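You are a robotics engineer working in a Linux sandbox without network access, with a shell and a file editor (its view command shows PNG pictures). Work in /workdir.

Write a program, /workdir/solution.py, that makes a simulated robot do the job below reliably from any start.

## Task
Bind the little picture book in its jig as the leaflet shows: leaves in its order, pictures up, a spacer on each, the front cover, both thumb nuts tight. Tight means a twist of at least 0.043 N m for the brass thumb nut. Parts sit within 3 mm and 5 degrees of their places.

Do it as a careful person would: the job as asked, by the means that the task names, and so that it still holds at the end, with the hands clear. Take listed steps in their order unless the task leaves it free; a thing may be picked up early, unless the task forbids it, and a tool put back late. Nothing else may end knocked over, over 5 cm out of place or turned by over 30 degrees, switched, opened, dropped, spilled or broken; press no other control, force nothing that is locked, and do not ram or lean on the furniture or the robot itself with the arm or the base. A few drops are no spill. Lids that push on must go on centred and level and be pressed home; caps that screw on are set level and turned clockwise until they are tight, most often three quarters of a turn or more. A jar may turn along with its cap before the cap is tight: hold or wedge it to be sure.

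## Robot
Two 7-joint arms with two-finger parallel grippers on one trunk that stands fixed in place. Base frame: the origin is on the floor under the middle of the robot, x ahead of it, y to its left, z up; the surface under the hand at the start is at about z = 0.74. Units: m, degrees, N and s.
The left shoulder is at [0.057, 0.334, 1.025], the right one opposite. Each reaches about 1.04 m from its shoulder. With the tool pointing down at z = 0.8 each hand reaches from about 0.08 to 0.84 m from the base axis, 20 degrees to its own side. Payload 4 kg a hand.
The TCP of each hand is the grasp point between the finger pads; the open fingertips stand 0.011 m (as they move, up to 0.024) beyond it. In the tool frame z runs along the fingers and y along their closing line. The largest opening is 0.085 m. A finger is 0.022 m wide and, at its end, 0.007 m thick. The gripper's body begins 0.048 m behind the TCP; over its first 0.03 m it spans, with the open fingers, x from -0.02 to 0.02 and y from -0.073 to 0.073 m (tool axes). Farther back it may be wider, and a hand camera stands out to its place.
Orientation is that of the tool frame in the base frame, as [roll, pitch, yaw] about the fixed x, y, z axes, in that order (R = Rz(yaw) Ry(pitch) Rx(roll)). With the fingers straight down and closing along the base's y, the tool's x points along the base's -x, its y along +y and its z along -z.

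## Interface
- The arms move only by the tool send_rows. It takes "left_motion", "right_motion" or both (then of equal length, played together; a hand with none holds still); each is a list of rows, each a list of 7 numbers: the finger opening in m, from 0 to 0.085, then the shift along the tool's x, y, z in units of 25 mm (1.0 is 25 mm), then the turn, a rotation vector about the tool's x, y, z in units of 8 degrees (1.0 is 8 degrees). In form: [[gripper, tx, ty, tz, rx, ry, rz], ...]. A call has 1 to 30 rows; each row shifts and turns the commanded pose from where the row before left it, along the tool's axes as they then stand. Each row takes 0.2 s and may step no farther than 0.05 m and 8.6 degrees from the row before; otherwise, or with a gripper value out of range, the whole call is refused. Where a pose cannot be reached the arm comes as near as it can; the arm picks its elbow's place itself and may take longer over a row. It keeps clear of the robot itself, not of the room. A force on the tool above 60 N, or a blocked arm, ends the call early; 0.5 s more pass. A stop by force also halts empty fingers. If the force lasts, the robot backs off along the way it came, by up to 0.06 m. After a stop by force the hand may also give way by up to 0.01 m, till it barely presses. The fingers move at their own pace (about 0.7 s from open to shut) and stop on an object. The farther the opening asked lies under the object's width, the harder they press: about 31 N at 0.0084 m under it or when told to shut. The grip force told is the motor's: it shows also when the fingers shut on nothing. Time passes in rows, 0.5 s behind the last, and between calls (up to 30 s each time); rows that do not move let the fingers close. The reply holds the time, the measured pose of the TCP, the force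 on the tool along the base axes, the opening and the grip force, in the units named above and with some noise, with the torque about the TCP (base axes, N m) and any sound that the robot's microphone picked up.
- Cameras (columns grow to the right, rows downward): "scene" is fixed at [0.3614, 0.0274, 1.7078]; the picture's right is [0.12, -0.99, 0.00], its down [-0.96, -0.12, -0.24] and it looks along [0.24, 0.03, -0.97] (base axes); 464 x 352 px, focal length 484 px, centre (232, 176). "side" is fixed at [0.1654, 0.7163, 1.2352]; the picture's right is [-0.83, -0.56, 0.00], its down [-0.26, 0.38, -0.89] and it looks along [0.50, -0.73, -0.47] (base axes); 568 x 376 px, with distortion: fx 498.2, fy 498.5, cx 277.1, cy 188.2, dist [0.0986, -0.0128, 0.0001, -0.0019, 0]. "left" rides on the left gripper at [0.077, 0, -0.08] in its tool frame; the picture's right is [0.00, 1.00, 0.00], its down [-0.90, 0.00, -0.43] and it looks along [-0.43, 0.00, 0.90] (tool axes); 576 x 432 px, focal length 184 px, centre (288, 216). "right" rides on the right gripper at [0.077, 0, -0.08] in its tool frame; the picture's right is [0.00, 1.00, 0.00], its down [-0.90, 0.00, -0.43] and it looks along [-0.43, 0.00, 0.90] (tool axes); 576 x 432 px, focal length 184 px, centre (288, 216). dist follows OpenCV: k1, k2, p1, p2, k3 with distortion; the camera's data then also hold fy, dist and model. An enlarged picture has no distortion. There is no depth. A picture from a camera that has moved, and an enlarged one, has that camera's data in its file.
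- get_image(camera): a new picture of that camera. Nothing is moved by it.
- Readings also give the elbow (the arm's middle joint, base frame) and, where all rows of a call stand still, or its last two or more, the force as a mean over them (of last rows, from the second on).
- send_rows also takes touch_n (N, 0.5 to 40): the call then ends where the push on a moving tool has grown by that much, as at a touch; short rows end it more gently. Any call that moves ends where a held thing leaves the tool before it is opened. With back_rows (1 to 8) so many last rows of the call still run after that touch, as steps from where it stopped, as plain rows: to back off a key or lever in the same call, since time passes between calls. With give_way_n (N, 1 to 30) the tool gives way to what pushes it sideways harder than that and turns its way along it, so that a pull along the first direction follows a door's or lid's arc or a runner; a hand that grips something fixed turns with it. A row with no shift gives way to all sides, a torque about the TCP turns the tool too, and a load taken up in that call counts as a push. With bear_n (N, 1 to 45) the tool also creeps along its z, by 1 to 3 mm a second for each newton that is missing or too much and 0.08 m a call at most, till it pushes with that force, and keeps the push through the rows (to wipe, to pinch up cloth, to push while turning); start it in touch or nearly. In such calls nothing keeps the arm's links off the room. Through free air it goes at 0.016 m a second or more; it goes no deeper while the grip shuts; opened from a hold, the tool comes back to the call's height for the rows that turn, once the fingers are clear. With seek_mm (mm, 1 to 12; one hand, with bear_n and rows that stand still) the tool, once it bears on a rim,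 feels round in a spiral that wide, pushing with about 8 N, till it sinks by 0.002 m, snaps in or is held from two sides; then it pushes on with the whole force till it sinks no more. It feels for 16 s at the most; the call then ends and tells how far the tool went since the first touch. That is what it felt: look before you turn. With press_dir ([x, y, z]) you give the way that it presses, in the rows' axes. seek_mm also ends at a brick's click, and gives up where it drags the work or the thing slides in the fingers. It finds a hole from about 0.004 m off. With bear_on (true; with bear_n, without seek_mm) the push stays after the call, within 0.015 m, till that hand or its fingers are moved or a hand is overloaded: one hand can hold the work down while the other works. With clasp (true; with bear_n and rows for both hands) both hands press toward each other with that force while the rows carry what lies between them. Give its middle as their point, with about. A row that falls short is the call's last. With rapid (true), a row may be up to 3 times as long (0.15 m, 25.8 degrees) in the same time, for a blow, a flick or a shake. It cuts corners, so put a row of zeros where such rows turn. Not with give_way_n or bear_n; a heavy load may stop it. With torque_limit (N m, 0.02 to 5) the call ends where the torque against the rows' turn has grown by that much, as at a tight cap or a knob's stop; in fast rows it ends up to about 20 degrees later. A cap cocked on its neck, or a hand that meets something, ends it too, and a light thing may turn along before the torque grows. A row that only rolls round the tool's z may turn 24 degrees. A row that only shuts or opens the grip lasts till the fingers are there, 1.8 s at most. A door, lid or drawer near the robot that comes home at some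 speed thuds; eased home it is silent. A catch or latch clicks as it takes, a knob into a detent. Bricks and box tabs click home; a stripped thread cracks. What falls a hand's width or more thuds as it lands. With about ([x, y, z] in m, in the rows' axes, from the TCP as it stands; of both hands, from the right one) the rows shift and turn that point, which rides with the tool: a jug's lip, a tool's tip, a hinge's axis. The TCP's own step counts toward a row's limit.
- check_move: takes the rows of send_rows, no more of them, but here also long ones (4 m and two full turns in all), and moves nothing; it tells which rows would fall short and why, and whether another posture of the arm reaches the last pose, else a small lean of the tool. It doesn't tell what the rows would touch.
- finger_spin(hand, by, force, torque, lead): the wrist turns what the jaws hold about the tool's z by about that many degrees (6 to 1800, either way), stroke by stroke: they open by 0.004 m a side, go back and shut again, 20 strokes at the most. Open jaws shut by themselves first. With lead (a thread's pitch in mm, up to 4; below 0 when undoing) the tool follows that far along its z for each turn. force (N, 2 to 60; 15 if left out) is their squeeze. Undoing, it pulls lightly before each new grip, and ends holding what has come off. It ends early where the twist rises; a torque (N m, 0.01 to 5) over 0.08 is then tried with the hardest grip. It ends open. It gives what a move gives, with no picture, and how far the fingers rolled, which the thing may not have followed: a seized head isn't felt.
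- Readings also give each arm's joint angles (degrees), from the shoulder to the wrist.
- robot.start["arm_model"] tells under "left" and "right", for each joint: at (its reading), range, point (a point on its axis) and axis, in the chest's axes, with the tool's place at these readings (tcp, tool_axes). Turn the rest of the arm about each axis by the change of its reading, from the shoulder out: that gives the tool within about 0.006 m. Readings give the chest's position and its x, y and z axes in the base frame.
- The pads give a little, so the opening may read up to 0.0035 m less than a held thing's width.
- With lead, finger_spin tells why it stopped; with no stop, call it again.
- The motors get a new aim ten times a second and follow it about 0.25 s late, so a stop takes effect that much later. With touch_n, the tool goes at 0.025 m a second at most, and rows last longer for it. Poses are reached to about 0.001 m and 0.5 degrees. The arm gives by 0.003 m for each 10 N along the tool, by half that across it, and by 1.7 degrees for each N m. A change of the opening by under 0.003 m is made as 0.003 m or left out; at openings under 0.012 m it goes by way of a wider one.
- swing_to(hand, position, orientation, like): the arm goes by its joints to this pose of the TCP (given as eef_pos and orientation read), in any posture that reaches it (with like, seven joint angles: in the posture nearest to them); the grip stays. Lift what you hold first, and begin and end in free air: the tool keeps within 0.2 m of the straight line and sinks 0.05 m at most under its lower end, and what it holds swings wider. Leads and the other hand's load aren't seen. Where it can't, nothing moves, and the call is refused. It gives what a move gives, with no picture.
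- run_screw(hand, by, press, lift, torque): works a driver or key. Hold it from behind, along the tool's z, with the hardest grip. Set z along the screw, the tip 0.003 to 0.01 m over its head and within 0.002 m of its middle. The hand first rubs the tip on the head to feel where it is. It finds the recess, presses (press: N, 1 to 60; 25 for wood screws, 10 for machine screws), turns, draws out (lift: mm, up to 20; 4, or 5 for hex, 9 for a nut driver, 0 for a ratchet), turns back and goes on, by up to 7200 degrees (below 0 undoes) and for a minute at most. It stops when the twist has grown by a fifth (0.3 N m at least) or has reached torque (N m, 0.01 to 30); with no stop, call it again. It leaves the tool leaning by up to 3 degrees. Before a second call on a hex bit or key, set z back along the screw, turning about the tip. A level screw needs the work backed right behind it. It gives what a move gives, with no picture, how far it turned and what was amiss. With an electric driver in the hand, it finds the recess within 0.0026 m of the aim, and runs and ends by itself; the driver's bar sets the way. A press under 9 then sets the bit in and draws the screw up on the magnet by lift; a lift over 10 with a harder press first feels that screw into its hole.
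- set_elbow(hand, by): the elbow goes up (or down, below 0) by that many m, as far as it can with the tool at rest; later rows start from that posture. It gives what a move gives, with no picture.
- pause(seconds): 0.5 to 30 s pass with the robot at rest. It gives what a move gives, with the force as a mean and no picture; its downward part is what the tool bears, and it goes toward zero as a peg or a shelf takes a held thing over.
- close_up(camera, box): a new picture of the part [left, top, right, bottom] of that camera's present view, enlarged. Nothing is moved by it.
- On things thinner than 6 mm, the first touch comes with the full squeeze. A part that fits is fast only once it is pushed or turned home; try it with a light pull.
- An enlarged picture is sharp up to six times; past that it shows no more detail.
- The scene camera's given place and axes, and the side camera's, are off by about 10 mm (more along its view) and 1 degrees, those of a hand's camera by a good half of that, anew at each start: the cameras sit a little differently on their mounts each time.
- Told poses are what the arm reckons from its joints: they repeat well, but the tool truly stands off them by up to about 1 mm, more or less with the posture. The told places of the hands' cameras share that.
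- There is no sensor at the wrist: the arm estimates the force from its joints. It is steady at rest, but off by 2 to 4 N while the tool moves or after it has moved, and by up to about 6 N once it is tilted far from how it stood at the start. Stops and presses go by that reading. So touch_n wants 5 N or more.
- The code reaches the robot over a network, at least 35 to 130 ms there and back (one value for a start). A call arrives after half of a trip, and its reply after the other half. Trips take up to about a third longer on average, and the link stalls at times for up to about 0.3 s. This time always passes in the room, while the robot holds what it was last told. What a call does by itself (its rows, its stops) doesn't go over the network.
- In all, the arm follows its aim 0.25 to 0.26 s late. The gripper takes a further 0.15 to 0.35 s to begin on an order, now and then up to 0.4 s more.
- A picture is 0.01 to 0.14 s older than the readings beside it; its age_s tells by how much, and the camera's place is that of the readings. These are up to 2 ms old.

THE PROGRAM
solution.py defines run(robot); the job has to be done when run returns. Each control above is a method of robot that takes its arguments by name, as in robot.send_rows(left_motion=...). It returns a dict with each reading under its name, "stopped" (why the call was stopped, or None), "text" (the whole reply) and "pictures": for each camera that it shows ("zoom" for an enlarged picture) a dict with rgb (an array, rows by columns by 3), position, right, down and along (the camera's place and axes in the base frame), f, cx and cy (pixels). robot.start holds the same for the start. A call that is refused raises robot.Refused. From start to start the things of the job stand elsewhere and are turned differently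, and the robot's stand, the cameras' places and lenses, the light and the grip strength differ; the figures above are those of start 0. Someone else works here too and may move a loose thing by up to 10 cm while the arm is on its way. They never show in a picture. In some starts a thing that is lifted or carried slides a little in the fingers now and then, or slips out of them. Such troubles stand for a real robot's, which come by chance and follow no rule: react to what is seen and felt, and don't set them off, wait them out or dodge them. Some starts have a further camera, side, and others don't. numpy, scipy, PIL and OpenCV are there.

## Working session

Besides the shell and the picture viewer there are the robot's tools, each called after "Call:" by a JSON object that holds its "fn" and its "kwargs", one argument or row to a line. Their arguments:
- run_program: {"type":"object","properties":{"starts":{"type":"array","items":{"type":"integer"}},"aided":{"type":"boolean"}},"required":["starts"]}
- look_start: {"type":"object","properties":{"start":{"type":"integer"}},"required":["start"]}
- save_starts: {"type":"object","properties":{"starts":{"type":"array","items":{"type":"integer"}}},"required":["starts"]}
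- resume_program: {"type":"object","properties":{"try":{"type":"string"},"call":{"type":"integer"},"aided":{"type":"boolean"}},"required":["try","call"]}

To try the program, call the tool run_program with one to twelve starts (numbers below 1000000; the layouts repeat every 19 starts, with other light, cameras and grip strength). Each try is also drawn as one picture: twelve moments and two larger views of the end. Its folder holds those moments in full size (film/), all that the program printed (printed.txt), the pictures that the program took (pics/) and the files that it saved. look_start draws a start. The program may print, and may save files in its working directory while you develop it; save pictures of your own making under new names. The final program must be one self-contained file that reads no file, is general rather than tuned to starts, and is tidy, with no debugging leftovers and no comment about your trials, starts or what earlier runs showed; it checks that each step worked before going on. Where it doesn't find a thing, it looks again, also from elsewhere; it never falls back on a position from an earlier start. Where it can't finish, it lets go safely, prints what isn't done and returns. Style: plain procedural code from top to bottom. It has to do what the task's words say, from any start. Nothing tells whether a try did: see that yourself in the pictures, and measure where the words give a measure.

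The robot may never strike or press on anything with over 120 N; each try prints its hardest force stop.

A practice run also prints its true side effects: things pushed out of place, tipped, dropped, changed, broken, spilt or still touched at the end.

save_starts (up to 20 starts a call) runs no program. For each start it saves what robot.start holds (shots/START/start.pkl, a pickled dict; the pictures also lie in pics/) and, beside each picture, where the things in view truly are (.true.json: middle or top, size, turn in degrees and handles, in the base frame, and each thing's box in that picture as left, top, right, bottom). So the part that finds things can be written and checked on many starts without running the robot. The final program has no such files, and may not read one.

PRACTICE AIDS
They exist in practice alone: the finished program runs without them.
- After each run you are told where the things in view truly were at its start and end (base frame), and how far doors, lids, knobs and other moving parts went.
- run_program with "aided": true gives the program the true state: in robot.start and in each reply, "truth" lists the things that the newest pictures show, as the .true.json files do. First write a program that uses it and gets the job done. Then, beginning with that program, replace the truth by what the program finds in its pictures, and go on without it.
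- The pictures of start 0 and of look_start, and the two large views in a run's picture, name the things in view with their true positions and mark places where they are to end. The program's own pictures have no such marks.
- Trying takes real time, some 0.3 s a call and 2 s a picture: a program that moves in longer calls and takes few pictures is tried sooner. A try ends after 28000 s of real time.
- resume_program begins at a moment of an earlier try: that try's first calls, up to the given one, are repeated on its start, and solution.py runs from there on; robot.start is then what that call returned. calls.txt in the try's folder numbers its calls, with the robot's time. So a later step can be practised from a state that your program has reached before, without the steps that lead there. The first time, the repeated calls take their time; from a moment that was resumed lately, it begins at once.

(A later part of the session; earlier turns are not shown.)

```bash
cd /workdir && cat src/p2.py
```

```text
# ---------------------------------------------------------------- pictures

def camera_pose(picture):
    u, _, v = np.linalg.svd(np.stack([picture["right"], picture["down"], picture["along"]], 1))
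    return pose(u @ v, picture["position"])


def pixels(lens, points):
    """Where points in the camera's frame fall in its picture."""
    depth = np.maximum(points[..., 2:], 0.001)
    return lens.centre + lens.f * points[..., :2] / depth


def sample(image, uv):
    flat = np.asarray(uv, np.float32).reshape(-1, uv.shape[-2], 2)
    values = cv2.remap(image, flat[..., 0], flat[..., 1], cv2.INTER_LINEAR, borderMode=cv2.BORDER_REPLICATE)
    return values.reshape(uv.shape[:-1] + (3,))


def tint(rgb):
    log = np.log(rgb + 6.0)
    return log - log.mean(-1, keepdims=True)


def tint_distance(rgb, wanted, spread=(0.85, 1.4)):
    """How unlike a colour is to the wanted tint, which shade makes deeper and glare paler."""
    seen, wanted = tint(rgb), np.asarray(wanted)
    strength = np.clip(seen @ wanted / (wanted @ wanted + 1e-9), *spread)
    return norm(seen - strength[..., None] * wanted, axis=-1)


def white_balance(rgb):
    colours = cv2.blur(rgb.astype(np.float32), (5, 5)).reshape(-1, 3)
    colours = colours[(colours.max(1) < 250) & (norm(tint(colours), axis=1) < 0.25)]
    white = np.median(colours[colours.mean(1) >= np.percentile(colours.mean(1), 85)], 0)
    return white.mean() / white


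def gripper_boxes(hand, T):
    """Boxes around the fingers, their links and the palm, as (pose, corner, corner) in mm."""
    half, tip = opening(hand) / MM / 2, fingertip(opening(hand))
    boxes = [(T, (-38, -45, -120), (32, 45, -47))]
    for s in (-1, 1):
        for x, y0, y1, z0, z1 in ((12.5, half - 1, half + 9, tip - 40, tip + 1),
                                  (10, half + 5, half + 22, tip - 48, tip - 12),
                                  (20, half + 2, half + 33, -50, tip - 36),
                                  (20, half / 2, half + 33, -60, tip - 52)):
            boxes.append((T, (-x, min(s * y0, s * y1), z0), (x, max(s * y0, s * y1), z1)))
    return boxes


def look(hand, points=None):
    """A picture from a hand's camera, enlarged around these points."""
    lens = S.lens[hand]
    centre, half = lens.size / 2, lens.size / 2
    if points is not None:
        uv = pixels(lens, apply(inv(tool(hand) @ S.mount[hand] @ S.correction[hand]), points))
        low, high = np.clip(uv.min(0), 0, lens.size), np.clip(uv.max(0), 0, lens.size)
        half = lens.size / 2 * np.clip(((high - low) / lens.size).max(), 1 / 6, 1)
        centre = np.clip((low + high) / 2, half, lens.size - half)
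    box = [int(round(v)) for v in (*(centre - half), *(centre + half))]
    picture = S.robot.close_up(camera=hand, box=box)["pictures"]["zoom"]
    told = camera_pose(picture)
    hand_pose = told @ inv(S.mount[hand])
    image = cv2.GaussianBlur((picture["rgb"] * lens.gain).astype(np.float32), (0, 0), 0.7)
    blockers = gripper_boxes(hand, hand_pose)
    if S.leaflet is not None:
        blockers.append((S.leaflet, (-220, -5, -8), (220, 345, -1)))
    return SimpleNamespace(image=image, f=picture["f"], centre=np.array([picture["cx"], picture["cy"]]) - 0.5,
                           told=told, camera=told @ S.correction[hand], tool=hand_pose, blockers=blockers)


def visible(view, points):
    """Which points lie inside the picture with no blocker in front of them."""
    local = apply(inv(view.camera), points)
    uv = pixels(view, local)
    seen = (local[:, 2] > 0.02) & (uv > 3).all(1) & (uv < np.array(view.image.shape[1::-1]) - 4).all(1)
    for T, low, high in view.blockers:
        eye = apply(inv(T), view.camera[:3, 3]) / MM
        ray = apply(inv(T), points) / MM - eye + 1e-9
        a, b = (low - eye) / ray, (high - eye) / ray
        seen &= np.minimum(a, b).max(1) > np.minimum(np.maximum(a, b).min(1), 1)
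    return seen


def rectify(view, points):
    """The picture's colours at a grid of points, and where they can be seen."""
    seen = visible(view, points[::3, ::3].reshape(-1, 3)).reshape(points[::3, ::3].shape[:2])
    seen = seen.repeat(3, 0).repeat(3, 1)[:points.shape[0], :points.shape[1]]
    return sample(view.image, pixels(view, apply(inv(view.camera), points))), seen


# ---------------------------------------------------------------- outlines of the parts
# An outline is an array of rows: point, direction along the edge, direction out of the material.

def edge(a, b, out):
    a, b = np.array(a, float), np.array(b, float)
    length = norm(b - a)
    s = np.linspace(1 / length, 1 - 1 / length, max(2, int(length / 2)))[:, None]
    return np.hstack([a + s * (b - a), np.tile([*(b - a) / length, *out], (len(s), 1))])


def block_edges(x0, x1, y, low, high, eye):
    """Silhouette of a block's near end, far end and sides: the lower edge where a wall faces the eye."""
    walls = (((x1, -y), (x1, y), (1, 0)), ((x0, -y), (x0, y), (-1, 0)),
             ((x0, y), (x1, y), (0, 1)), ((x0, -y), (x1, -y), (0, -1)))
    edges = []
    for a, b, out in walls:
        z = low if np.dot(eye[:2] - a, out) > 0 else high
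        edges.append(edge((*a, z), (*b, z), (*out, 0)))
    return edges


def print_edges(x0, x1, y, z, eye):
    return [e * [1, 1, 1, 1, 1, 1, -1, -1, 1] for e in block_edges(x0, x1, y, z, z, eye)]


def hole_edges(thickness, eye):
    """The rims of what shows through the two holes."""
    radial, edges = circle(28), []
    for y in (-HOLE_Y, HOLE_Y):
        rim = (0, y, 0) + HOLE_R * radial
        rim[:, 2] = np.where(((eye - rim) * radial).sum(1) < 0, 0, thickness)
        other = rim + (eye - rim) * ((thickness - 2 * rim[:, 2]) / (eye[2] - rim[:, 2]))[:, None]
        through = norm(other[:, :2] - (0, y), axis=1) < HOLE_R
        edges.append(np.hstack([rim, np.cross((0, 0, 1), radial), -radial])[through])
    return edges


def turned_edges(y, rings, eye, step):
    """Silhouette of a turned shape, given as rings of (radius, height)."""
    points = np.vstack([r * circle(36) + (0, y, z) for r, z in rings])
    centre = points.mean(0)
    sight, *across = np.linalg.svd((centre - eye)[None])[2]
    flat = (points - eye) @ np.transpose(across) / ((points - eye) @ sight)[:, None]
    hull = points[cv2.convexHull(np.float32(flat * 1000), returnPoints=False).ravel()]
    rows = []
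    for a, b in zip(hull, np.roll(hull, -1, 0)):
        out = np.cross(b - a, a - eye)
        out *= np.sign(out @ (a - centre)) / norm(out)
        count = max(1, int(norm(b - a) / step))
        rows += [(*(a + (k + 0.5) / count * (b - a)), *(b - a) / norm(b - a), *out) for k in range(count)]
    return np.array(rows)


def outlines(kind, eye):
    """A thing's outlines as seen from the eye, each with points that show its own colour."""
    if kind == "nut":
        rings = ((NUT_R, 0), (NUT_R, NUT_H - 1), (NUT_R - 1, NUT_H))
        return [(turned_edges(0, rings, eye, 0.6), grid((-4, 0, 4), (-4, 0, 4), (2, 6)))]
    if kind == "jig":
        return [(np.vstack(block_edges(*JIG, JIG_FOOT, JIG_TOP, eye)),
                 np.vstack([grid(range(-115, 25, 6), (-41, 41), [JIG_TOP]),
                            grid((-119, 25), range(-36, 37, 6), [JIG_TOP])]))]
    if kind == "spacer":
        edges = block_edges(-SPACER_HALF, SPACER_HALF, HALF, 0, SPACER, eye) + hole_edges(SPACER, eye)
        return [(np.vstack(edges), grid((-4, 0, 4), range(-12, 13, 4), [SPACER]))]
    if kind == "back":
        edges = [side[9:-9] for side in block_edges(FAR, NEAR, HALF, 0, COVER, eye)]    # between the corner fences
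    elif kind == "cover":
        edges = block_edges(FAR, NEAR, HALF, 0, COVER, eye) + hole_edges(COVER, eye) + print_edges(*LABEL, COVER, eye)
    else:
        stub = block_edges(STEP + 3, NEAR, HALF, 0, STUB, eye)
        edges = (block_edges(FAR, STEP, HALF, 0, LEAF, eye)[1:] + stub[:1] + stub[2:]
                 + hole_edges(STUB, eye) + print_edges(*PICTURE, LEAF, eye))
    return [(np.vstack(edges), grid((-16, -8, -4, 0, 4), range(-12, 13, 4), [STUB]))]


# ---------------------------------------------------------------- fitting outlines to a picture

def find_edges(view, T, kind, reach):
    """Look across each visible outline point for where the thing's colour ends.

    Gives rows of: point, picture normal, the edge's place along it, found or not, pixels a metre.
    """
    local = inv(view.camera) @ T
    found = [np.zeros((0, 8))]
    for outline, inside in outlines(kind, inv(local)[:3, 3] / MM):
        outline = outline[visible(view, apply(T, outline[:, :3] * MM))]
        inside = inside[visible(view, apply(T, inside * MM))]
        if len(outline) < 3 or len(inside) < 3:
            continue
        points = outline[:, :3] * MM
        uv = pixels(view, apply(local, points))
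        along = pixels(view, apply(local, points + 0.2 * MM * outline[:, 3:6])) - uv
        along /= norm(along, axis=1, keepdims=True) + 1e-9
        outward = pixels(view, apply(local, points + 0.2 * MM * outline[:, 6:])) - uv
        normal = along[:, ::-1] * (1, -1)
        normal *= np.sign((normal * outward).sum(1, keepdims=True))
        scale = view.f / np.median(apply(local, points)[:, 2])
        width = max(2.5, reach * scale)
        steps = np.arange(-int(width) - 4, int(width) + 5.0)
        profile = np.mean([sample(view.image, (uv + k * along)[:, None] + steps[:, None] * normal[:, None])
                           for k in (-1, 0, 1)], 0)
        own = np.median(sample(view.image, pixels(view, apply(local, inside * MM))), 0)
        brass = kind == "nut"
        unlike = tint_distance(profile, TINT["nut"], (0.6, 2.2)) if brass else tint_distance(profile, tint(own))
        if kind == "spacer":
            unlike += 0.6 * np.maximum(0, np.log((profile.mean(-1) + 6) / (own.mean() + 6)) - 0.2)
        unlike = np.minimum(unlike, 0.45)
        rise = (unlike[:, 4:] + unlike[:, 3:-1] - unlike[:, 1:-3] - unlike[:, :-4]) / 2
        best = 1 + (rise * np.exp(-0.5 * (steps[2:-2] / width) ** 2))[:, 1:-1].argmax(1)
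        each = np.arange(len(best))
        window = profile[each[:, None], best[:, None] + np.arange(-1, 6)]
        change = window[:, -1] - window[:, 0]
        if kind != "spacer":
            change -= 0.9 * np.outer(change @ own, own) / (own @ own + 1e-9)
        weight = np.maximum(0, (np.diff(window, axis=1) * change[:, None]).sum(2)) ** 2 + 1e-9
        place = (normal * uv).sum(1) + steps[best + 2] + weight @ np.arange(-2.5, 3) / weight.sum(1)
        right_colour = unlike[each, best] < 0.2 if brass else tint_distance(own, TINT[kind], (0.5, 3)) < 0.16
        found.append(np.column_stack([points, normal, place, (rise[each, best] > 0.06) & right_colour,
                                      np.full(len(best), scale)]))
    return np.vstack(found)


def misfit(view, T, edges):
    """Distance in metres from each model point to the edge found for it."""
    uv = pixels(view, apply(inv(view.camera) @ T, edges[:, :3]))
    return ((uv * edges[:, 3:5]).sum(1) - edges[:, 5]) / edges[:, 7]


def fit(kind, guess, slack, views, reaches=(6, 4, 2.5, 1.5, 0.8, 0.6), least=0.35):
    """Fit a thing's pose to pictures.

    slack is how far off the guess may be (three values in mm, three in degrees), reaches are the
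    ever narrower bands searched for edges, and least is the share of the outline that has to show.
    """
    def errors(v, edges):
        return np.concatenate([misfit(view, guess @ nudge(v), e) for view, e in zip(views, edges)])

    slack, v = np.array(slack) * np.repeat([MM, np.pi / 180], 3), np.zeros(6)
    for reach in np.array(reaches) * MM:
        edges = [find_edges(view, guess @ nudge(v), kind, reach) for view in views]
        used = [e[e[:, 6] > 0] for e in edges]
        if sum(len(e) for e in used) < 15:
            return SimpleNamespace(pose=guess, quality=0.0, edges=np.vstack(used))
        for _ in range(4):
            error = errors(v, used)
            slope = np.stack([errors(v + d, used) - error for d in 1e-5 * np.eye(6)], 1) / 1e-5
            weight = 1 / (1 + (error / max(0.35 * reach, 0.4 * MM)) ** 2) ** 2 / (1.4 * reach) ** 2
            v -= np.linalg.solve(slope.T @ (slope * weight[:, None]) + np.diag(slack ** -2),
                                 slope.T @ (weight * error) + v / slack ** 2)
    T, error, edges = guess @ nudge(v), errors(v, edges), np.vstack(edges)
    matched = (edges[:, 6] > 0) & (abs(error) < np.maximum(0.4 * MM, 1 / edges[:, 7]))
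    whole = sum(len(outline) for outline, _ in outlines(kind, (inv(T) @ views[0].camera)[:3, 3] / MM))
    return SimpleNamespace(pose=T, quality=matched.sum() / max(len(edges), least * whole), edges=edges[matched])


def fit_loose(kind, guess, slacks, views, reaches=(6, 4, 2.5, 1.5, 0.8, 0.6)):
    """Fit a thing that may lie anyhow; a later slack, or a nut on its side, has to do clearly better."""
    starts = [(turned_nut(guess) if kind == "nut" else guess, slack) for slack in slacks]
    if kind == "nut":
        starts += [(turned_nut(guess, rot("yz", (90, yaw))), (10, 10, 10, 20, 0.1, 0.1)) for yaw in range(0, 180, 30)]
    results = [fit(kind, *starts[0], views, reaches)]
    if results[0].quality < 0.9:
        results += [fit(kind, *start, views, reaches) for start in starts[1:]]
    return max(results, key=lambda result: result.quality + 0.1 * (result is results[0]))


# ---------------------------------------------------------------- finding things

def template(kind, yaw, cell):
    """Weights that favour a thing's colour where it should be and punish it around."""
    low, high = bounds(kind)
    centre = (low + high) / 2
    radius = int((norm(high[:2] - centre[:2]) + 9) / cell)
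    u, v = np.meshgrid(*[np.arange(-radius, radius + 1) * cell] * 2, indexing="ij")
    x, y, _ = np.moveaxis(np.stack([u, v, 0 * u], -1) @ rot("z", yaw) + centre, -1, 0)

    def beyond(x0, x1, half):
        return np.maximum(np.maximum(x0 - x, x - x1), abs(y) - half)

    out = np.hypot(x, y) - NUT_R if kind == "nut" else beyond(low[0], high[0], high[1])
    own, other = out < -0.5, (out > 2.5) & (out < 8)
    if kind == "jig":
        own &= beyond(FAR, NEAR, HALF) > 3
    elif kind == "cover":
        own &= beyond(*LABEL) > 1
        other |= beyond(*LABEL) < -1
    elif kind in LEAVES:
        own &= beyond(*PICTURE) > 0
    return np.float32(own / own.sum() - other / other.sum())


def candidates(view, kind, count, height, cell=1.5):
    """Rough poses of the likeliest things of a kind in a picture, from a top-down map of its colour."""
    xs, ys = np.arange(0.3, 0.95, cell * MM), np.arange(-0.6, 0.6, cell * MM)
    colours, seen = rectify(view, np.stack(np.meshgrid(xs, ys, [height], indexing="ij"), -1)[:, :, 0])
    if kind == "spacer":
        shade = colours.mean(-1) / np.percentile(view.image.mean(-1), 92)
        match = np.exp(-(norm(tint(colours), axis=-1) / 0.16) ** 2) * np.clip((0.55 - shade) / 0.15, 0, 1)
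    else:
        spread, tolerance = ((0.45, 2), 0.13) if kind == "nut" else ((0.8, 1.7), 0.08)
        match = np.exp(-(tint_distance(colours, TINT[kind], spread) / tolerance) ** 2)
    if kind == "nut":       # brass is greener than wood
        match *= tint(colours) @ (-0.3, 1, 0) > 0
    match = np.float32(np.where(seen, match, 0.3))
    yaws = [0] if kind == "nut" else range(0, 360 if kind in LEAVES + ("cover",) else 180, 6)
    score, turn = np.full(match.shape, -1.0), np.zeros(match.shape)
    for yaw in yaws:
        value = cv2.filter2D(match, -1, template(kind, yaw, cell))
        turn[value > score] = yaw
        score = np.maximum(score, value)
    rough = []
    for _ in range(count):
        i, j = np.unravel_index(score.argmax(), score.shape)
        if score[i, j] < 0.3:
            break
        cv2.circle(score, (int(j), int(i)), int(min(bounds(kind)[1, :2]) * 1.8 / cell), -1.0, -1)
        centre = bounds(kind).mean(0) * MM
        top = JIG_TOP if kind == "jig" else bounds(kind)[1, 2]
        for flip in (0, 180) if kind in LEAVES + ("cover",) else (0,):
            rough.append(pose(rot("z", turn[i, j] + flip), (xs[i], ys[j], height)) @ shift(-centre[0], 0, -top * MM))
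    return rough


def spot(hand, kind, count=1, lift=0.0):
    """The things of a kind that this hand's camera makes out from where it is, best first."""
    height = {"jig": TABLE + 0.018, "nut": TABLE + 0.009}.get(kind, REST + 0.002) + lift
    slacks = {"jig": [(20, 20, 15, 1, 1, 10)], "nut": [(20, 20, 2, 0.1, 0.1, 0.1), (40, 40, 40, 0.1, 0.1, 0.1)]}
    found = []
    for guess in candidates(look(hand), kind, count + 3, height):
        places = [middle(kind, result.pose) for result in found]
        if len(places) >= count and all(norm(middle(kind, guess) - place) > 0.02 for place in places):
            break
        view = look(hand, corners(kind, guess, 16))
        result = fit_loose(kind, guess, slacks.get(kind, [(20, 20, 15, 1, 1, 10), (30, 30, 30, 20, 20, 10)]), [view])
        if result.quality > (0.7 if kind == "nut" else 0.62) and -0.015 < middle(kind, result.pose)[2] - TABLE < 0.075:
            found.append(result)
    distinct = []
    for result in sorted(found, key=lambda result: -result.quality):
        if all(norm(middle(kind, result.pose) - middle(kind, T)) > 0.01 for T in distinct):
            distinct.append(result.pose)
    return distinct


def vantage(point, aside=0.0, height=0.11):
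    """The nearer hand, and a pose from which its camera looks down on a point."""
    hand = min(HANDS, key=lambda hand: norm(point - S.shoulder[hand]))
    bearing = np.degrees(np.arctan2(*(point - S.shoulder[hand])[1::-1]))
    for back, lean in product((0.06, 0.1, 0.15, 0.2, 0.3), range(0, 33, 8)):
        T = pose(downward(bearing, lean), point + rot("z", bearing) @ (-back, aside, height))
        if possible(hand, T):
            return hand, T
    raise Setback("no camera can be brought there")


def visit(hand, T):
    """Bring an open, empty hand to a pose and let it settle for a picture."""
    use(hand)
    S.jaw[hand] = 0.085
    far = norm((T - S.aim[hand])[:3, 3]) > 0.2
    travel(hand, T, TABLE + 0.17 if far else CLEAR)
    follow(hand, [S.aim[hand]])
    return hand


def sightings(kind, near=None, count=1, lifts=(0.0,)):
    """Things of a kind as they show around a place, then from one lookout after another."""
    lookouts = [] if near is None else [vantage(np.r_[near[:2], TABLE], aside, 0.16) for aside in (0, 0.08, -0.08)]
    for hand, heading, x, y in (("right", 180, 0.58, -0.05), ("left", 0, 0.58, 0.15), ("right", 180, 0.64, -0.25),
                                ("right", 150, 0.50, -0.15), ("left", -30, 0.50, 0.30), ("left", 0, 0.62, 0.05)):
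        lookouts.append((hand, pose(downward(heading), (x, y, TABLE + 0.24))))
    for (hand, lookout), lift in product(lookouts, lifts):
        found = spot(visit(hand, lookout), kind, count, lift)
        yield from found if near is None else sorted(found, key=lambda T: norm(middle(kind, T) - near))


def search(kind, near=None):
    for T in sightings(kind, near):
        return T
    raise Setback(f"the {NAMES[kind]} is nowhere to be seen")


def examine(kind, T):
    """The pose of a part that may lie anyhow, from three close views; None if they do not bear it out."""
    point, views = middle(kind, T), []
    slack, least = ((15, 15, 15, 0.1, 0.1, 0.1), 0.55) if kind == "nut" else ((15, 15, 15, 12, 12, 8), 0.4)
    for aside in (0, 0.06, -0.06):
        views.append(look(visit(*vantage(point, aside)), corners(kind, T, 20)))
        views[-1].blockers += posts()
        result = fit_loose(kind, T, [slack], views, (10, 8, 6, 4, 2.5, 1.5, 0.8, 0.6))
        T = result.pose if result.quality > 0.4 else T
    if result.quality < least:
        return None
    T = shift(z=max(0.0, TABLE - corners(kind, T)[:, 2].min())) @ T
    return open_end(T) if kind == "nut" else T


def open_end(T):
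    """Of the two poses that fit a nut's outline, the one whose open end shows the sharp edge of the bore."""
    ends, scores = [T, turned_nut(T, T[:3, :3] @ rot("x", 180))], []
    rings = np.arange(0.5, 5)[:, None, None] * circle(24) * MM
    for end in ends:
        view = look(visit(*vantage(middle("nut", T) - end[:3, 2] * (0.08, 0.08, 0))), corners("nut", T, 10))
        local = inv(view.camera) @ end
        brightness = np.log(6 + sample(view.image, pixels(view, apply(local, rings))).mean(-1))
        facing = max(0.0, local[:3, 2] @ local[:3, 3] / norm(local[:3, 3]) - 0.15)
        scores.append(facing * (np.diff(brightness, 2, axis=0).std() - 0.18))
    return ends[np.argmax(scores)]


def fastened():
    """The poses of the nuts that are screwed on."""
    return [S.jig @ shift(0, y * MM, (STACK + COVER) * MM) for y in S.nuts]


def posts():
    """Boxes around the posts and the nuts on them."""
    return ([(S.jig, (-3, y - 3, 0), (3, y + 3, POST_TOP)) for y in (-HOLE_Y, HOLE_Y)]
            + [(T, *bounds("nut")) for T in fastened()])


def post_tip(y):
    return pose(p=apply(S.jig, (0, y * MM, POST_TOP * MM)))


def find_tip(hand, tip):
    """The exact place of a post's tip, which shows as a plain disc; the book has some play in the jig."""
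    view = look(hand, corners("nut", tip, 10))
    ring, places = circle(24), grid(*[np.arange(-2.5, 2.51, 0.1)] * 2, [0])
    core, inside, outside = (
        np.log(6 + sample(view.image, pixels(view, apply(inv(view.camera) @ tip, (places[:, None] + r * ring) * MM))))
        for r in (0.5, 1.15, 1.7))
    rim, spots = (np.minimum(norm(colours - core.mean(1, keepdims=True), axis=2) / 0.3, 1).mean(1)
                  for colours in (outside, inside))
    return tip @ shift(*places[np.argmax(rim - spots)] * MM) if np.max(rim - spots) > 0.4 else tip


def measure_jig(hand, *blockers):
    """Bring the jig's pose up to date from a picture; tells whether enough of it showed."""
    view = look(hand, corners("jig", S.jig, 8))
    view.blockers += [(S.jig, (FAR - 2, -HALF - 2, -1), (NEAR + 2, HALF + 2, S.height + 1)), *blockers]
    result = fit("jig", S.jig, (6, 6, 0.6, 0.2, 0.2, 3), [view], least=0.3)
    if result.quality > 0.55:
        S.jig = level(result.pose)
    return result.quality > 0.55


def find_jig():
    """Measure the jig afresh, searching for it if it has been moved."""
    if measure_jig(visit(*vantage(middle("jig", S.jig)))):
        return
    T = level(search("jig", middle("jig", S.jig)))
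    T[2, 3] = S.jig[2, 3]
    S.jig = T if T[:3, 0] @ S.jig[:3, 0] > 0 else end_for_end("jig", T)
    measure_jig(visit(*vantage(middle("jig", S.jig))))


def orient_jig():
    """Tell the jig's ends apart: the posts break the plain colour of the back cover."""
    find_jig()
    view = look(vantage(middle("jig", S.jig))[0], corners("jig", S.jig, 8))
    feet = np.array([grid(range(-4, 5), y + np.arange(-4, 5), [0]) for y in (-HOLE_Y, HOLE_Y)]) * MM
    ends = [S.jig, end_for_end("jig", S.jig)]
    marks = [np.log(6 + sample(view.image, pixels(view, apply(inv(view.camera) @ T, feet)))).std(1).mean()
             for T in ends]
    if max(marks) < 3 * min(marks):
        raise Setback("the posts cannot be made out")
    S.jig = ends[np.argmax(marks)]


def calibrate(hand, kind, T):
    """Find how a hand's camera really sits, from views of one part as the hand turns over it."""
    def errors(v):
        for view, _ in shots:
            view.camera = view.told @ nudge(v[:6])
        seen = [misfit(view, T @ nudge(v[6:]), edges) / MM for view, edges in shots]
        return np.concatenate(seen + [v[:6] / np.repeat([0.006, 0.01], 3)])

    use(hand)
    centre = middle(kind, T)
    toward = (S.shoulder[hand] - centre) * (1, 1, 0)
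    over = centre + toward * max(0.03, norm(toward) - 0.62) / norm(toward)
    shots, v, scatter = [], np.zeros(12), np.inf
    for turn, lean, height in ((0, 0, 0.17), (0, 22, 0.11), (55, -18, 0.12), (115, 0, 0.11), (0, 0, 0.09),
                               (-55, -18, 0.12), (-115, 0, 0.11)):
        goal = pose(downward(MID_HEADING[hand] + turn, lean), over + (0, 0, height))
        if not possible(hand, goal):
            continue
        travel(hand, goal)
        follow(hand, [S.aim[hand]])
        view = look(hand, corners(kind, T @ nudge(v[6:]), 18))
        result = fit(kind, T @ nudge(v[6:]), (15, 15, 10, 2, 2, 5), [view], (12, 9, 6, 4, 2.5, 1.5, 0.8, 0.6))
        if result.quality > 0.7:
            shots.append((view, result.edges))
            solution = least_squares(errors, v, x_scale=0.001)
            v, scatter = solution.x, np.std(solution.fun)
            S.correction[hand] = nudge(v[:6])
    if len(shots) < 5 or scatter > 0.7:
        S.correction[hand] = np.eye(4)
        raise Setback(f"the {hand} camera's views of the {NAMES[kind]} disagree")


def leaflet_behind(jig):
    """The face of the leaflet that leans behind the jig: x across it, y up it, z out of it."""
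    foot = middle("jig", jig)
    return pose(rot("y", 38) @ np.array([[0, 0, -1], [-1, 0, 0], [0, 1, 0]]), (foot[0] + 0.07, foot[1], TABLE))


def read_leaflet():
    """The order of the leaves: each is drawn in full colour only in the step that adds it."""
    us, vs = np.arange(-0.36, 0.3, MM), np.arange(0.10, 0.36, MM)
    face = apply(S.leaflet, np.stack(np.meshgrid(us, vs, [0], indexing="ij"), -1)[:, :, 0])
    for hand, aside, back in (("left", 0.03, 0.13), ("right", -0.03, 0.13), ("left", 0.08, 0.18)):
        use(hand)
        travel(hand, pose(downward(0, 38), S.leaflet[:3, 3] + (-back, aside, 0.33)), TABLE + 0.17)
        colours, seen = rectify(look(hand, face[::50, ::37].reshape(-1, 3)), face)
        places = {}
        for colour in LEAVES:
            match = np.exp(-(tint_distance(colours, TINT[colour], (0.9, 3)) / 0.1) ** 2) * seen
            mass = cv2.GaussianBlur(np.float32(match), (0, 0), 14)
            i, j = np.unravel_index(mass.argmax(), mass.shape)
            peak = mass[i, j]
            cv2.circle(mass, (int(j), int(i)), 50, 0.0, -1)
            if peak > 0.05 and peak > 1.4 * mass.max():
                places[colour] = (i, j)
        if len(places) == len(LEAVES):
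            S.leaflet = S.leaflet @ shift(np.mean([us[i] for i, _ in places.values()]) + 0.041)
            top = max(j for _, j in places.values())
            return sorted(places, key=lambda colour: (round((top - places[colour][1]) / 95), places[colour][0]))
    raise Setback("the leaflet cannot be read")


def set_up(robot):
    S.robot, S.reading, S.leaflet, S.held = robot, robot.start, None, None
    S.top, S.height, S.nuts, S.misses = ("back", -COVER), 0.0, [], 0
    S.aim, S.jaw, S.lens, S.mount, S.correction, S.shoulder = {}, {}, {}, {}, {}, {}
    chest = pose(np.transpose(robot.start["chest axes"]), robot.start["chest position"])
    for hand in HANDS:
        picture = robot.start["pictures"][hand]
        arm = robot.start["arm_model"][hand]
        S.aim[hand], S.jaw[hand] = tool(hand), 0.085
        S.lens[hand] = SimpleNamespace(f=picture["f"], centre=np.array([picture["cx"], picture["cy"]]),
                                       size=np.array(picture["rgb"].shape[1::-1]), gain=white_balance(picture["rgb"]))
        S.mount[hand], S.correction[hand] = inv(tool(hand)) @ camera_pose(picture), np.eye(4)
        S.shoulder[hand] = apply(chest, arm["point"][1])
        S.hand_length = norm(np.subtract(arm["tcp"], arm["point"][5]))
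```

```bash
cd /workdir && sed -n 1,480p src/p3.py
```

```text
def take_stock(kind, count):
    """Where the parts of a kind wait, looking from further places till all have been seen."""
    found = []
    for T in sightings(kind, count=count):
        if all(norm((middle(kind, T) - middle(kind, other))[:2]) > 0.025 for other in found):
            found.append(T)
        if len(found) == count:
            break
    return found


def survey():
    """Find the jig and the parts, read the leaflet and calibrate both cameras; gives the order of the leaves."""
    S.jig = search("jig")
    S.leaflet = leaflet_behind(S.jig)
    order = read_leaflet()
    for hand in HANDS:
        visit(hand, pose(downward(MID_HEADING[hand]), (0.55, middle("jig", S.jig)[1] + 0.12 * SIDE[hand], TABLE + 0.24)))
        leaves = [(kind, T) for kind in LEAVES for T in spot(hand, kind)] or [("blue", search("blue"))]
        calibrate(hand, *min(leaves, key=lambda leaf: norm(middle(*leaf) - S.shoulder[hand])))
    S.jig = level(search("jig"))
    S.known = {kind: take_stock(kind, 1) for kind in LEAVES + ("cover",)}
    S.known["spacer"] = take_stock("spacer", len(LEAVES))
    S.known["nut"] = [pose(p=(*middle("nut", T)[:2], TABLE)) for T in take_stock("nut", 2)]
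    S.rests = [(SPACER_REST if kind == "spacer" else LEAF_REST, level(shift(z=REST - T[2, 3]) @ T))
               for kind in S.known for T in S.known[kind] if kind != "nut"]
    orient_jig()
    return order


# ---------------------------------------------------------------- holding things

def way_up(T):
    """The steepest direction that runs along the finger pads of a hand in this pose."""
    return (0, 0, 1) - T[2, 1] * T[:3, 1]


def take(hand, kind, T, grip, width):
    """Lower the open fingers around a part, shut them on it and lift it."""
    above = pose(p=0.014 * way_up(T @ grip))
    if creep(hand, inv(above) @ steer(hand, above @ T @ grip, 0.008)) > 0.0015:
        follow(hand, [shift(z=(fingertip(width) - fingertip(opening(hand)) - 1) * MM) @ tool(hand)])
    face = pose(p=middle(kind, T)) if kind == "nut" else T @ shift(z=bounds(kind)[1, 2] * MM)
    if apply(inv(face), fingertips(tool(hand), width))[:, 2].min() > 0:
        raise Setback(f"the fingers cannot get down beside the {NAMES[kind]}")
    set_jaw(hand, width - 0.004)
    held = inv(tool(hand)) @ T
    held[1, 3] = inv(grip)[1, 3]
    S.held = SimpleNamespace(hand=hand, kind=kind, pose=held, width=width)
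    if not gripping():
        raise Setback(f"the fingers missed the {NAMES[kind]}")
    move(hand, shift(z=0.02) @ S.aim[hand], 0.008)
    S.misses = 0


def gripping():
    return S.held is not None and -0.002 < opening(S.held.hand) - S.held.width < 0.003


def in_hand():
    """Where the held part is now."""
    hand, kind = S.held.hand, S.held.kind
    if not gripping():
        raise Setback(f"the {NAMES[kind]} has left the fingers")
    view = look(hand, corners(kind, tool(hand) @ S.held.pose, 12))
    view.blockers += posts()
    guess = view.tool @ S.held.pose
    if kind == "nut":
        result = fit(kind, guess, (3, 3, 0.01, 0.1, 0.1, 0.1), [view], (4, 2.5, 1.5, 0.8, 0.6))
    else:
        result = fit(kind, guess, (4, 1, 3, 3, 6, 2), [view], (4, 2.5, 1.5, 0.8, 0.6))
        if result.quality < 0.75:
            wider = fit(kind, guess, (10, 2, 6, 10, 20, 3), [view], (12, 9, 6, 4, 2.5, 1.5, 0.8, 0.6))
            result = max(result, wider, key=lambda result: result.quality)
    if result.quality < 0.5:
        raise Setback(f"the {NAMES[kind]} cannot be made out in the fingers")
    S.held.pose = inv(view.tool) @ result.pose
    return result.pose


def release(hand):
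    set_jaw(hand, opening(hand) + 0.01)
    S.held = None
    move(hand, raised(hand, S.aim[hand], CLEAR + 0.005), 0.01)


def put_back():
    """Lay the held part down where it came from, as level as the arm can."""
    hand, kind, held = S.held.hand, S.held.kind, S.held.pose
    if kind == "nut":
        goals = [pose(downward(*angles)) for angles in product(range(0, 360, 30), range(LEANS[0], LEANS[1] + 1, 2))]
    else:
        goals = [home @ inv(held) @ pose(rot("y", tip)) for home in both_ways(kind, S.home) for tip in range(-40, 41, 5)]
    heights, options = relief(S.height), []
    for goal in goals:
        goal = pose(p=middle(kind, S.home) - middle(kind, goal @ held)) @ goal
        goal = shift(z=S.home[2, 3] - corners(kind, goal @ held)[:, 2].min()) @ goal
        fall = max(0.0, TABLE + 0.001 - fingertips(goal, S.held.width)[:, 2].min())
        goal = shift(z=fall) @ goal
        cramped = clearance(heights, apply(goal, underside(S.held.width)[1])) < 0.002
        options.append((strain(hand, [goal]) + 3 * slant(goal @ held) + 3 * fall / MM + 1000 * cramped, goal))
    if not ranked(options):
        raise Setback(f"the {NAMES[kind]} cannot be taken back to its place")
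    goal = ranked(options)[0][1]
    travel(hand, shift(z=0.015) @ goal)
    creep(hand, shift(z=-0.0005) @ goal)
    S.last_seen = middle(kind, S.home)
    release(hand)


def let_go():
    """After a setback: put down what is still held, open the fingers and lift them clear."""
    for hand in HANDS:
        try:
            if gripping() and S.held.hand == hand:
                put_back()
        except Setback as trouble:
            print(f"Setback: {trouble}")
            if gripping():
                creep(hand, shift(z=TABLE - tool(hand)[2, 3]) @ S.aim[hand])
        if S.held and S.held.hand == hand:
            S.last_seen, S.held = middle(S.held.kind, tool(hand) @ S.held.pose), None
        if fingertips(tool(hand), opening(hand))[:, 2].min() < CLEAR:
            set_jaw(hand, max(S.jaw[hand], opening(hand) + 0.006 * (S.reading[hand + "_gripper_force"] > 3)))
            follow(hand, path(hand, S.aim[hand], drawn_in(hand, raised(hand, S.aim[hand], CLEAR + 0.005)), 0.01))


def regroup(trouble):
    """Report a setback, let go and give both arms a fresh posture."""
    print(f"Setback: {trouble}")
    let_go()
    for hand in HANDS:
        try:
            park(hand)
        except Setback as further:
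            print(f"Setback: {further}")
        unfold(hand)


def next_part(kind):
    """The place where the next part of a kind was seen at the start, if it was."""
    S.home = S.known[kind].pop(0) if S.known[kind] else None
    S.last_seen = None if S.home is None else middle(kind, S.home)
    return S.home


def find_part(kind):
    """Find a part that is not where it was thought to be, passing over those that still wait or are in place."""
    others = [middle(kind, T) for T in S.known[kind] + (fastened() if kind == "nut" else [])]

    def astray(T):
        return T is not None and all(norm((middle(kind, T) - other)[:2]) > 0.012 for other in others)

    for T in filter(astray, sightings(kind, S.last_seen, len(others) + 1, (0.0, 0.02, 0.04))):
        T = examine(kind, T)
        if astray(T):
            S.home, S.last_seen = level(T) if S.home is None else S.home, middle(kind, T)
            return T
    if not S.known[kind]:
        raise Setback(f"the {NAMES[kind]} is nowhere to be seen")
    return next_part(kind)


# ---------------------------------------------------------------- leaves, spacers and the cover

def flat_grip(kind, x, heading, lean):
    """The tool's pose in the frame of a flat part that it holds across its width."""
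    angle = np.radians(abs(lean)) + 1e-6
    depth = 2.5 + 0.4 * PAD * np.sin(angle)
    height = depth + bounds(kind)[1, 2] / 2
    behind = -height * np.tan(angle)
    ahead = min(height / np.tan(angle), 2 * PAD / np.cos(angle) + behind)
    way = 1 if lean >= 0 else -1
    corner = np.array([-way * (ahead + behind) / 2, 0, -depth])
    tcp = corner - downward(0, lean) @ (-way * PAD, 0, fingertip(2 * HALF * MM))
    return pose(rot("z", heading), (x * MM, 0, 0)) @ pose(downward(0, lean), tcp * MM)


def plan_flat(kind, T):
    """The hand and grip that reach both the part and the posts, as upright as can be.

    Where the jig is far off, the part is threaded with a slight tilt, which its holes allow.
    """
    for tilt in (0, 3, 5, 7):
        options = []
        for start, heading, lean in product(both_ways(kind, T), (0, 180), range(-12, 31, 2)):
            grip = flat_grip(kind, 0 if kind == "spacer" else -24, heading, lean)
            for hand, way in product(HANDS, (-1, 1)):
                end = S.jig @ pose(rot("x", way * tilt))
                stops = [shift(z=z) @ P @ grip for P in (end, start) for z in (0.045, 0)]
                options.append((strain(hand, stops) + abs(lean) * (1 if lean > 0 else 2), hand, start, grip))
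        if ranked(options):
            return ranked(options)[0][1:]
    raise Setback(f"the {NAMES[kind]} is out of reach")


def on_rest(T):
    return slant(T) < 2.5 and abs(T[2, 3] - REST) < 0.003


def pick_flat(kind, T):
    hand, T, grip = plan_flat(kind, T)
    use(hand)
    S.jaw[hand] = 2 * HALF * MM + GAP
    travel(hand, shift(z=0.045) @ T @ grip)
    result = fit(kind, T, (10, 10, 5, 1, 1, 8), [look(hand, corners(kind, T, 14))])
    if result.quality < 0.6:
        raise Setback(f"the {NAMES[kind]} is not where it was")
    take(hand, kind, result.pose, grip, 2 * HALF * MM)
    in_hand()


def thread_flat(layer):
    """Lower the held part over the posts and let it drop onto the stack; gives where it then lies."""
    hand, kind = S.held.hand, S.held.kind

    def over(height, x=0.0, y=0.0):
        for tilt in sorted(range(-9, 10), key=abs):
            part = S.jig @ pose(rot("x", tilt), np.array([x, y, POST_TOP + abs(tilt) / 3]) * MM)
            goal = part @ inv(S.held.pose)
            if stretch(hand, goal) < REACH and -goal[2, 2] > np.cos(np.radians(40)):
                return shift(z=height * MM) @ goal
        raise Setback(f"the {NAMES[kind]} has turned too far in the fingers")

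    def threaded():
        holes = apply(inv(S.jig) @ in_hand(), grid([0], (-HOLE_Y, HOLE_Y), [0]) * MM) / MM
        return holes[:, 2].max() < POST_TOP - 2 and norm(holes[:, :2] - [[0, -HOLE_Y], [0, HOLE_Y]], axis=1).max() < 2.5

    for x, y in ((0, 0), (0, 0), (0.7, 0), (-0.7, 0), (0, 0.7), (0, -0.7)):
        for back in (0, 30, -30):
            travel(hand, over(9, back))
            if measure_jig(hand, (in_hand(), *(bounds(kind) + [[-1.5], [1.5]]))):
                break
        else:
            raise Setback("the jig is not where it was")
        aim = steer(hand, over(2.5, x, y), 0.0065)
        drop = apply(inv(S.jig), fingertips(tool(hand), opening(hand)))[:, 2].min() - (layer + 1) * MM
        creep(hand, shift(z=-min(drop, (POST_TOP + 2 - layer) * MM)) @ aim)
        if threaded():
            break
    else:
        raise Setback(f"the {NAMES[kind]} does not go on the posts")
    release(hand)
    S.last_seen = middle(kind, S.jig)
    S.height = max(S.height, layer + bounds(kind)[1, 2])
    return in_stack(hand, kind, layer) if measure_jig(hand) else None


def in_stack(hand, kind, layer):
    """The pose of a part if it is seen to lie flat in its place in the stack, else None."""
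    place = S.jig @ shift(z=layer * MM)
    view = look(hand, corners(kind, place, 12))
    view.blockers += posts()
    result = fit(kind, place, (2, 2, 8, 5, 5, 3), [view])
    return result.pose if result.quality > 0.65 and seated(kind, result.pose, layer) else None


def like_jig(kind, T):
    """Of the two poses of a part whose ends look alike, the one that points the jig's way."""
    return end_for_end(kind, T) if kind in ("spacer", "back") and T[:3, 0] @ S.jig[:3, 0] < 0 else T


def seated(kind, T, layer):
    off = (corners(kind, inv(S.jig) @ like_jig(kind, T)) - corners(kind, shift(z=layer * MM))) / MM
    flat = abs(off[:, 2]).max() < (4.5 if kind == "spacer" else 2)      # a small part's height is hard to judge
    return flat and norm(off.mean(0)[:2]) < 2.8 and norm(off[:, :2], axis=1).max() < 5


def add_flat(kind, layer):
    """Bring one flat part into the stack, whatever befalls it on the way."""
    T = next_part(kind)
    for _ in range(16):
        try:
            T = recover_flat(kind, layer) if T is None else T
            if seated(kind, T, layer):
                S.top = S.top if kind == "spacer" else (kind, layer)
                return
            pick_flat(kind, T)
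            T = thread_flat(layer)
        except Setback as trouble:
            regroup(trouble)
            T = None
    raise Setback(f"the {NAMES[kind]} could not be put in its place")


# ---------------------------------------------------------------- setting things right

def relief(layer):
    """A height map, in cells of 1 mm, of the rests, the waiting parts, the jig and the book."""
    boxes = [(S.jig, (JIG[0], -JIG[2], JIG_FOOT), (JIG[1], JIG[2], -1)),
             (S.jig, (FAR, -HALF, 0), (NEAR, HALF, layer)),
             (S.jig, (FAR, -HALF, 0), (STEP - 2, HALF, LEAF * np.ceil(layer / LEAF))), *posts()]
    boxes += [(T, *bounds(kind)) for kind in S.known for T in S.known[kind]]
    for rest, T in S.rests:
        boxes += [(T, *ridge) for ridge in rest[1:]]
        boxes += [(pose(T[:3, :3], (T + beside)[:3, 3] / 2), *rest[0]) for other, beside in S.rests
                  if other == rest and norm((beside - T)[:3, 3]) < 0.09]
    heights = np.full((2000, 2000), TABLE, np.float32)
    heights[abs(np.arange(2000) - cells(middle("jig", S.jig))[1]) > ROOM] = TABLE + 0.13
    margin = np.array([1.5, 1.5, 0])
    solids = [apply(T, grid(*zip(low - margin, high + margin)) * MM) for T, low, high in boxes]
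    for points in sorted(solids, key=lambda points: points[:, 2].max()):
        cv2.fillConvexPoly(heights, cv2.convexHull(cells(points)), float(points[:, 2].max()))
    return heights


def cells(points):
    return np.int32(np.rint(points[..., :2] / MM + (0, 1000)))


def clearance(heights, points):
    where = cells(points)
    return (points[..., 2] - heights[where[..., 1], where[..., 0]]).min(-1)


@lru_cache
def underside(width):
    """Points on the fingertips, and on the rest of the hand, that can meet something as it takes this width."""
    half, tip, across = width / MM / 2, fingertip(width), np.linspace(-PAD, PAD, 5)
    tips = np.vstack([grid(across, (half + 1, half + 4, half + 7), [tip]),
                      grid(across, [half + 7 + GAP / MM / 2], [fingertip(width + GAP)])])
    body = np.vstack([grid((-8, 0, 8), (half + 17, half + 24), [tip - 18]),
                      grid(range(-20, 21, 8), np.arange(half + 4, half + 38, 8), [tip - 38]),
                      grid(range(-40, 33, 8), range(4, 45, 8), [-47]), grid(range(-56, 101, 8), (4, 12, 20), [-60]),
                      grid([-56], range(4, 53, 16), range(-200, -60, 20))])
    return [np.vstack([points, points * (1, -1, 1)]) * MM for points in (tips, body)]


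def sunk(G, width, depth, heights):
    """A hand's pose with the fingertips let down past G by this depth, or as far as there is room; None if none."""
    tips, body = underside(width)
    G = G @ shift(z=-fingertip(width) * MM)
    sinks = -np.arange(-14, depth, 0.5)[:, None] * MM * way_up(G)
    free = np.cumprod(clearance(heights, apply(G, tips) + sinks[:, None]) > -0.0003).sum()
    G = pose(p=sinks[free - 1]) @ G
    return G if free and clearance(heights, apply(G, body)) > 0.002 else None


def flat_pinches(kind, T, hold, half, heights):
    """Ways to pinch a fallen flat part at one place, as (flaw, tool pose, width): the more edge covered, the better."""
    low, high = bounds(kind)
    rims = block_edges(low[0], high[0] if kind in ("spacer", "cover") else STEP, HALF, high[2], high[2], np.zeros(3))
    rims = np.array([rim[:, :3] for rim in (rims[2:] if half == HALF else rims[:2])]) * MM
    for roll, heading, lean in product(range(-20, 21, 5), (0, 180), range(-30, 31, 5)):
        sine, cosine = np.sin(np.radians(abs(roll))), np.cos(np.radians(roll))
        width = (2 * half * cosine + high[2] * sine) * MM
        G = T @ hold @ pose(rot("x", roll) @ downward(heading, lean), (0, 0, high[2] * MM))
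        G = sunk(G, width, high[2] + 2.5 + half * sine, heights)
        if G is None or -G[2, 2] < 0.8:
            continue
        x, _, z = np.moveaxis(apply(inv(G) @ T, rims) / MM, -1, 0)
        covered = ((abs(x) < PAD) * np.clip(fingertip(width) - z - 0.7, 0, 3.5)).sum(1).min()
        grounded = clearance(heights, apply(G, underside(width)[0])) < 0.0005    # then the tips have to bear down
        if covered > 2:
            yield 400 / covered + abs(roll) + abs(lean) / 4, shift(z=-0.002 * grounded) @ G, width


def nut_pinches(T, turn, heights):
    """Ways to pinch a fallen nut from one side, as (flaw, tool pose, width): the easier to stand it up, the better."""
    heading = np.degrees(np.arctan2(T[1, 2], T[0, 2])) + turn
    for lean, offset in product((LEANS[0], -15, 0, 15, 30, 40), range(-8, 9, 2)):
        ahead, across, down = T[:3, 2] @ downward(heading, lean)
        by_ends = abs(across) > 0.98
        width = (NUT_H if by_ends else 2 * NUT_R) * MM
        G = sunk(pose(downward(heading, lean), middle("nut", T)) @ shift(offset * MM), width, 5.5, heights)
        if G is None or (abs(across) > 0.2 and not by_ends):
            continue
        x, _, z = middle("nut", inv(G) @ T) / MM
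        inside = min(PAD - abs(x), fingertip(width) - z)
        needed = 180 if by_ends else np.degrees(np.arctan2(ahead, -down))
        if inside > 1.5:
            yield 100 / inside + 2 * abs(needed - np.clip(needed, *LEANS)) + abs(lean) / 4, G, width


def plan_pinches(kind, T, heights):
    """The best hand, grip and width for each place where a fallen part can be pinched, best first."""
    if kind == "nut":
        places = [nut_pinches(T, turn, heights) for turn in range(0, 360, 15)]
    elif kind == "spacer":
        places = [flat_pinches(kind, T, shift(x * MM), HALF, heights) for x in (-10, 0, 10)]
        places += [flat_pinches(kind, T, pose(rot("z", 90), (0, y * MM, 0)), SPACER_HALF, heights)
                   for y in range(-28, 29, 7)]
    else:
        places = [flat_pinches(kind, T, shift(x * MM), HALF, heights) for x in range(-99, -14, 7)]
    choices = []
    for pinches in places:
        options = []
        for (flaw, G, width), hand in product(pinches, HANDS):
            grip = inv(T) @ G
            there = strain(hand, [shift(z=0.03) @ G, G])
            back = min(50, *(strain(hand, [home @ grip]) for home in both_ways(kind, S.home)))
            overhang = middle(kind, inv(grip))[0] / MM
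            options.append((flaw + there + back + max(overhang / 8, -overhang / 3), hand, grip, width))
        choices += ranked(options)[:1]
    return [choice[1:] for choice in ranked(choices)]


def coax(kind, T, heights):
    """Slide a fallen part a little way toward free room, with the shut fingers on its face."""
    low, high = bounds(kind)
    around = grid(np.arange(low[0] - 12, high[0] + 13, 3), np.arange(low[1] - 12, high[1] + 13, 3), [0])
    around = apply(turned_nut(T) if kind == "nut" else T, around * MM)
    way = min((rot("z", angle) @ (0.015, 0, 0) for angle in range(0, 360, 30)),
              key=lambda way: np.maximum(0, -clearance(heights, (around + way)[:, None])).sum())
    options = []
    for hand, heading, lean in product(HANDS, range(-90, 91, 15), range(0, 31, 6)):
        G = pose(downward(heading, lean), middle(kind, T)) @ shift(PAD * (lean > 0) * MM, 0, -fingertip(0) * MM)
        room = min(0.002, clearance(heights, apply(G, np.vstack(underside(0)))))
        options.append((strain(hand, [G]) + lean - 10 * room / MM, hand, G))
    if not ranked(options):
        raise Setback(f"the {NAMES[kind]} is out of reach")
    _, hand, G = ranked(options)[0]
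    use(hand)
    S.jaw[hand] = 0.0
    travel(hand, shift(z=0.015) @ G, max(CLEAR, corners(kind, T)[:, 2].max() + 0.01))
    creep(hand, shift(z=-0.01) @ G, 0.002)
    follow(hand, path(hand, S.aim[hand], pose(p=way) @ S.aim[hand], 0.0015), bear_n=5)
    move(hand, raised(hand, S.aim[hand], CLEAR + 0.02))


def fetch_home(kind, T, layer):
    """Take a fallen part back to where it waited; each miss in a row calls for another way of doing it."""
    heights = relief(layer)
    choices = plan_pinches(kind, T, heights) if S.misses % 3 else []
    if not choices:
        coax(kind, T, heights)
        T = find_part(kind)
        choices = plan_pinches(kind, T, heights)
    if not choices:
        raise Setback(f"there is no room for the fingers beside the {NAMES[kind]}")
    hand, grip, width = choices[min(len(choices) - 1, 2 * (S.misses % 3 == 2))]
    use(hand)
    S.jaw[hand] = width + GAP
    travel(hand, pose(p=0.035 * way_up(T @ grip)) @ T @ grip, max(CLEAR, corners(kind, T)[:, 2].max() + 0.01))
    take(hand, kind, T, grip, width)
    in_hand()
    put_back()


def recover_flat(kind, layer):
    """Find a flat part that has gone astray and make ready for a new try; gives where the part then lies."""
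    find_jig()
    T = in_stack(visit(*vantage(middle(kind, S.jig))), kind, layer)
    T = find_part(kind) if T is None else T
    if seated(kind, T, layer):
        return T
    S.misses += 1
    if S.misses > 1 or not on_rest(T):
        fetch_home(kind, T, layer)
        T = S.home
    square_book()
    return T


def recover_nut():
    """Find a nut that has gone astray and stand it on its open end where it waited; gives its pose.

    Picked up with the hand leaning one way and put down with it leaning the other, it tips by a quarter turn.
    """
    for _ in range(5):
        T = find_part("nut")
        if slant(T) < 10 and norm((T - S.home)[:3, 3]) < 0.015:
            return pose(p=T[:3, 3])
        S.misses += 1
        fetch_home("nut", T, STACK + COVER)
    raise Setback("the thumb nut will not stand up")


def fit_top(hand, guess=None, slack=(6, 6, 8, 5, 5, 8)):
    """Fit the uppermost leaf or cover of the book."""
    kind, layer = S.top
    place = S.jig @ shift(z=layer * MM)
    view = look(hand, corners(kind, place, 16))
    view.blockers += posts()
    if kind == "cover":
        view.blockers += [(post_tip(y), (-NUT_R, -NUT_R, -7), (NUT_R, NUT_R, NUT_H)) for y in (-HOLE_Y, HOLE_Y)]
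    elif kind in LEAVES:
        view.blockers.append((place @ shift(z=STUB * MM), *(bounds("spacer") + [[-1.5], [1.5]])))
```

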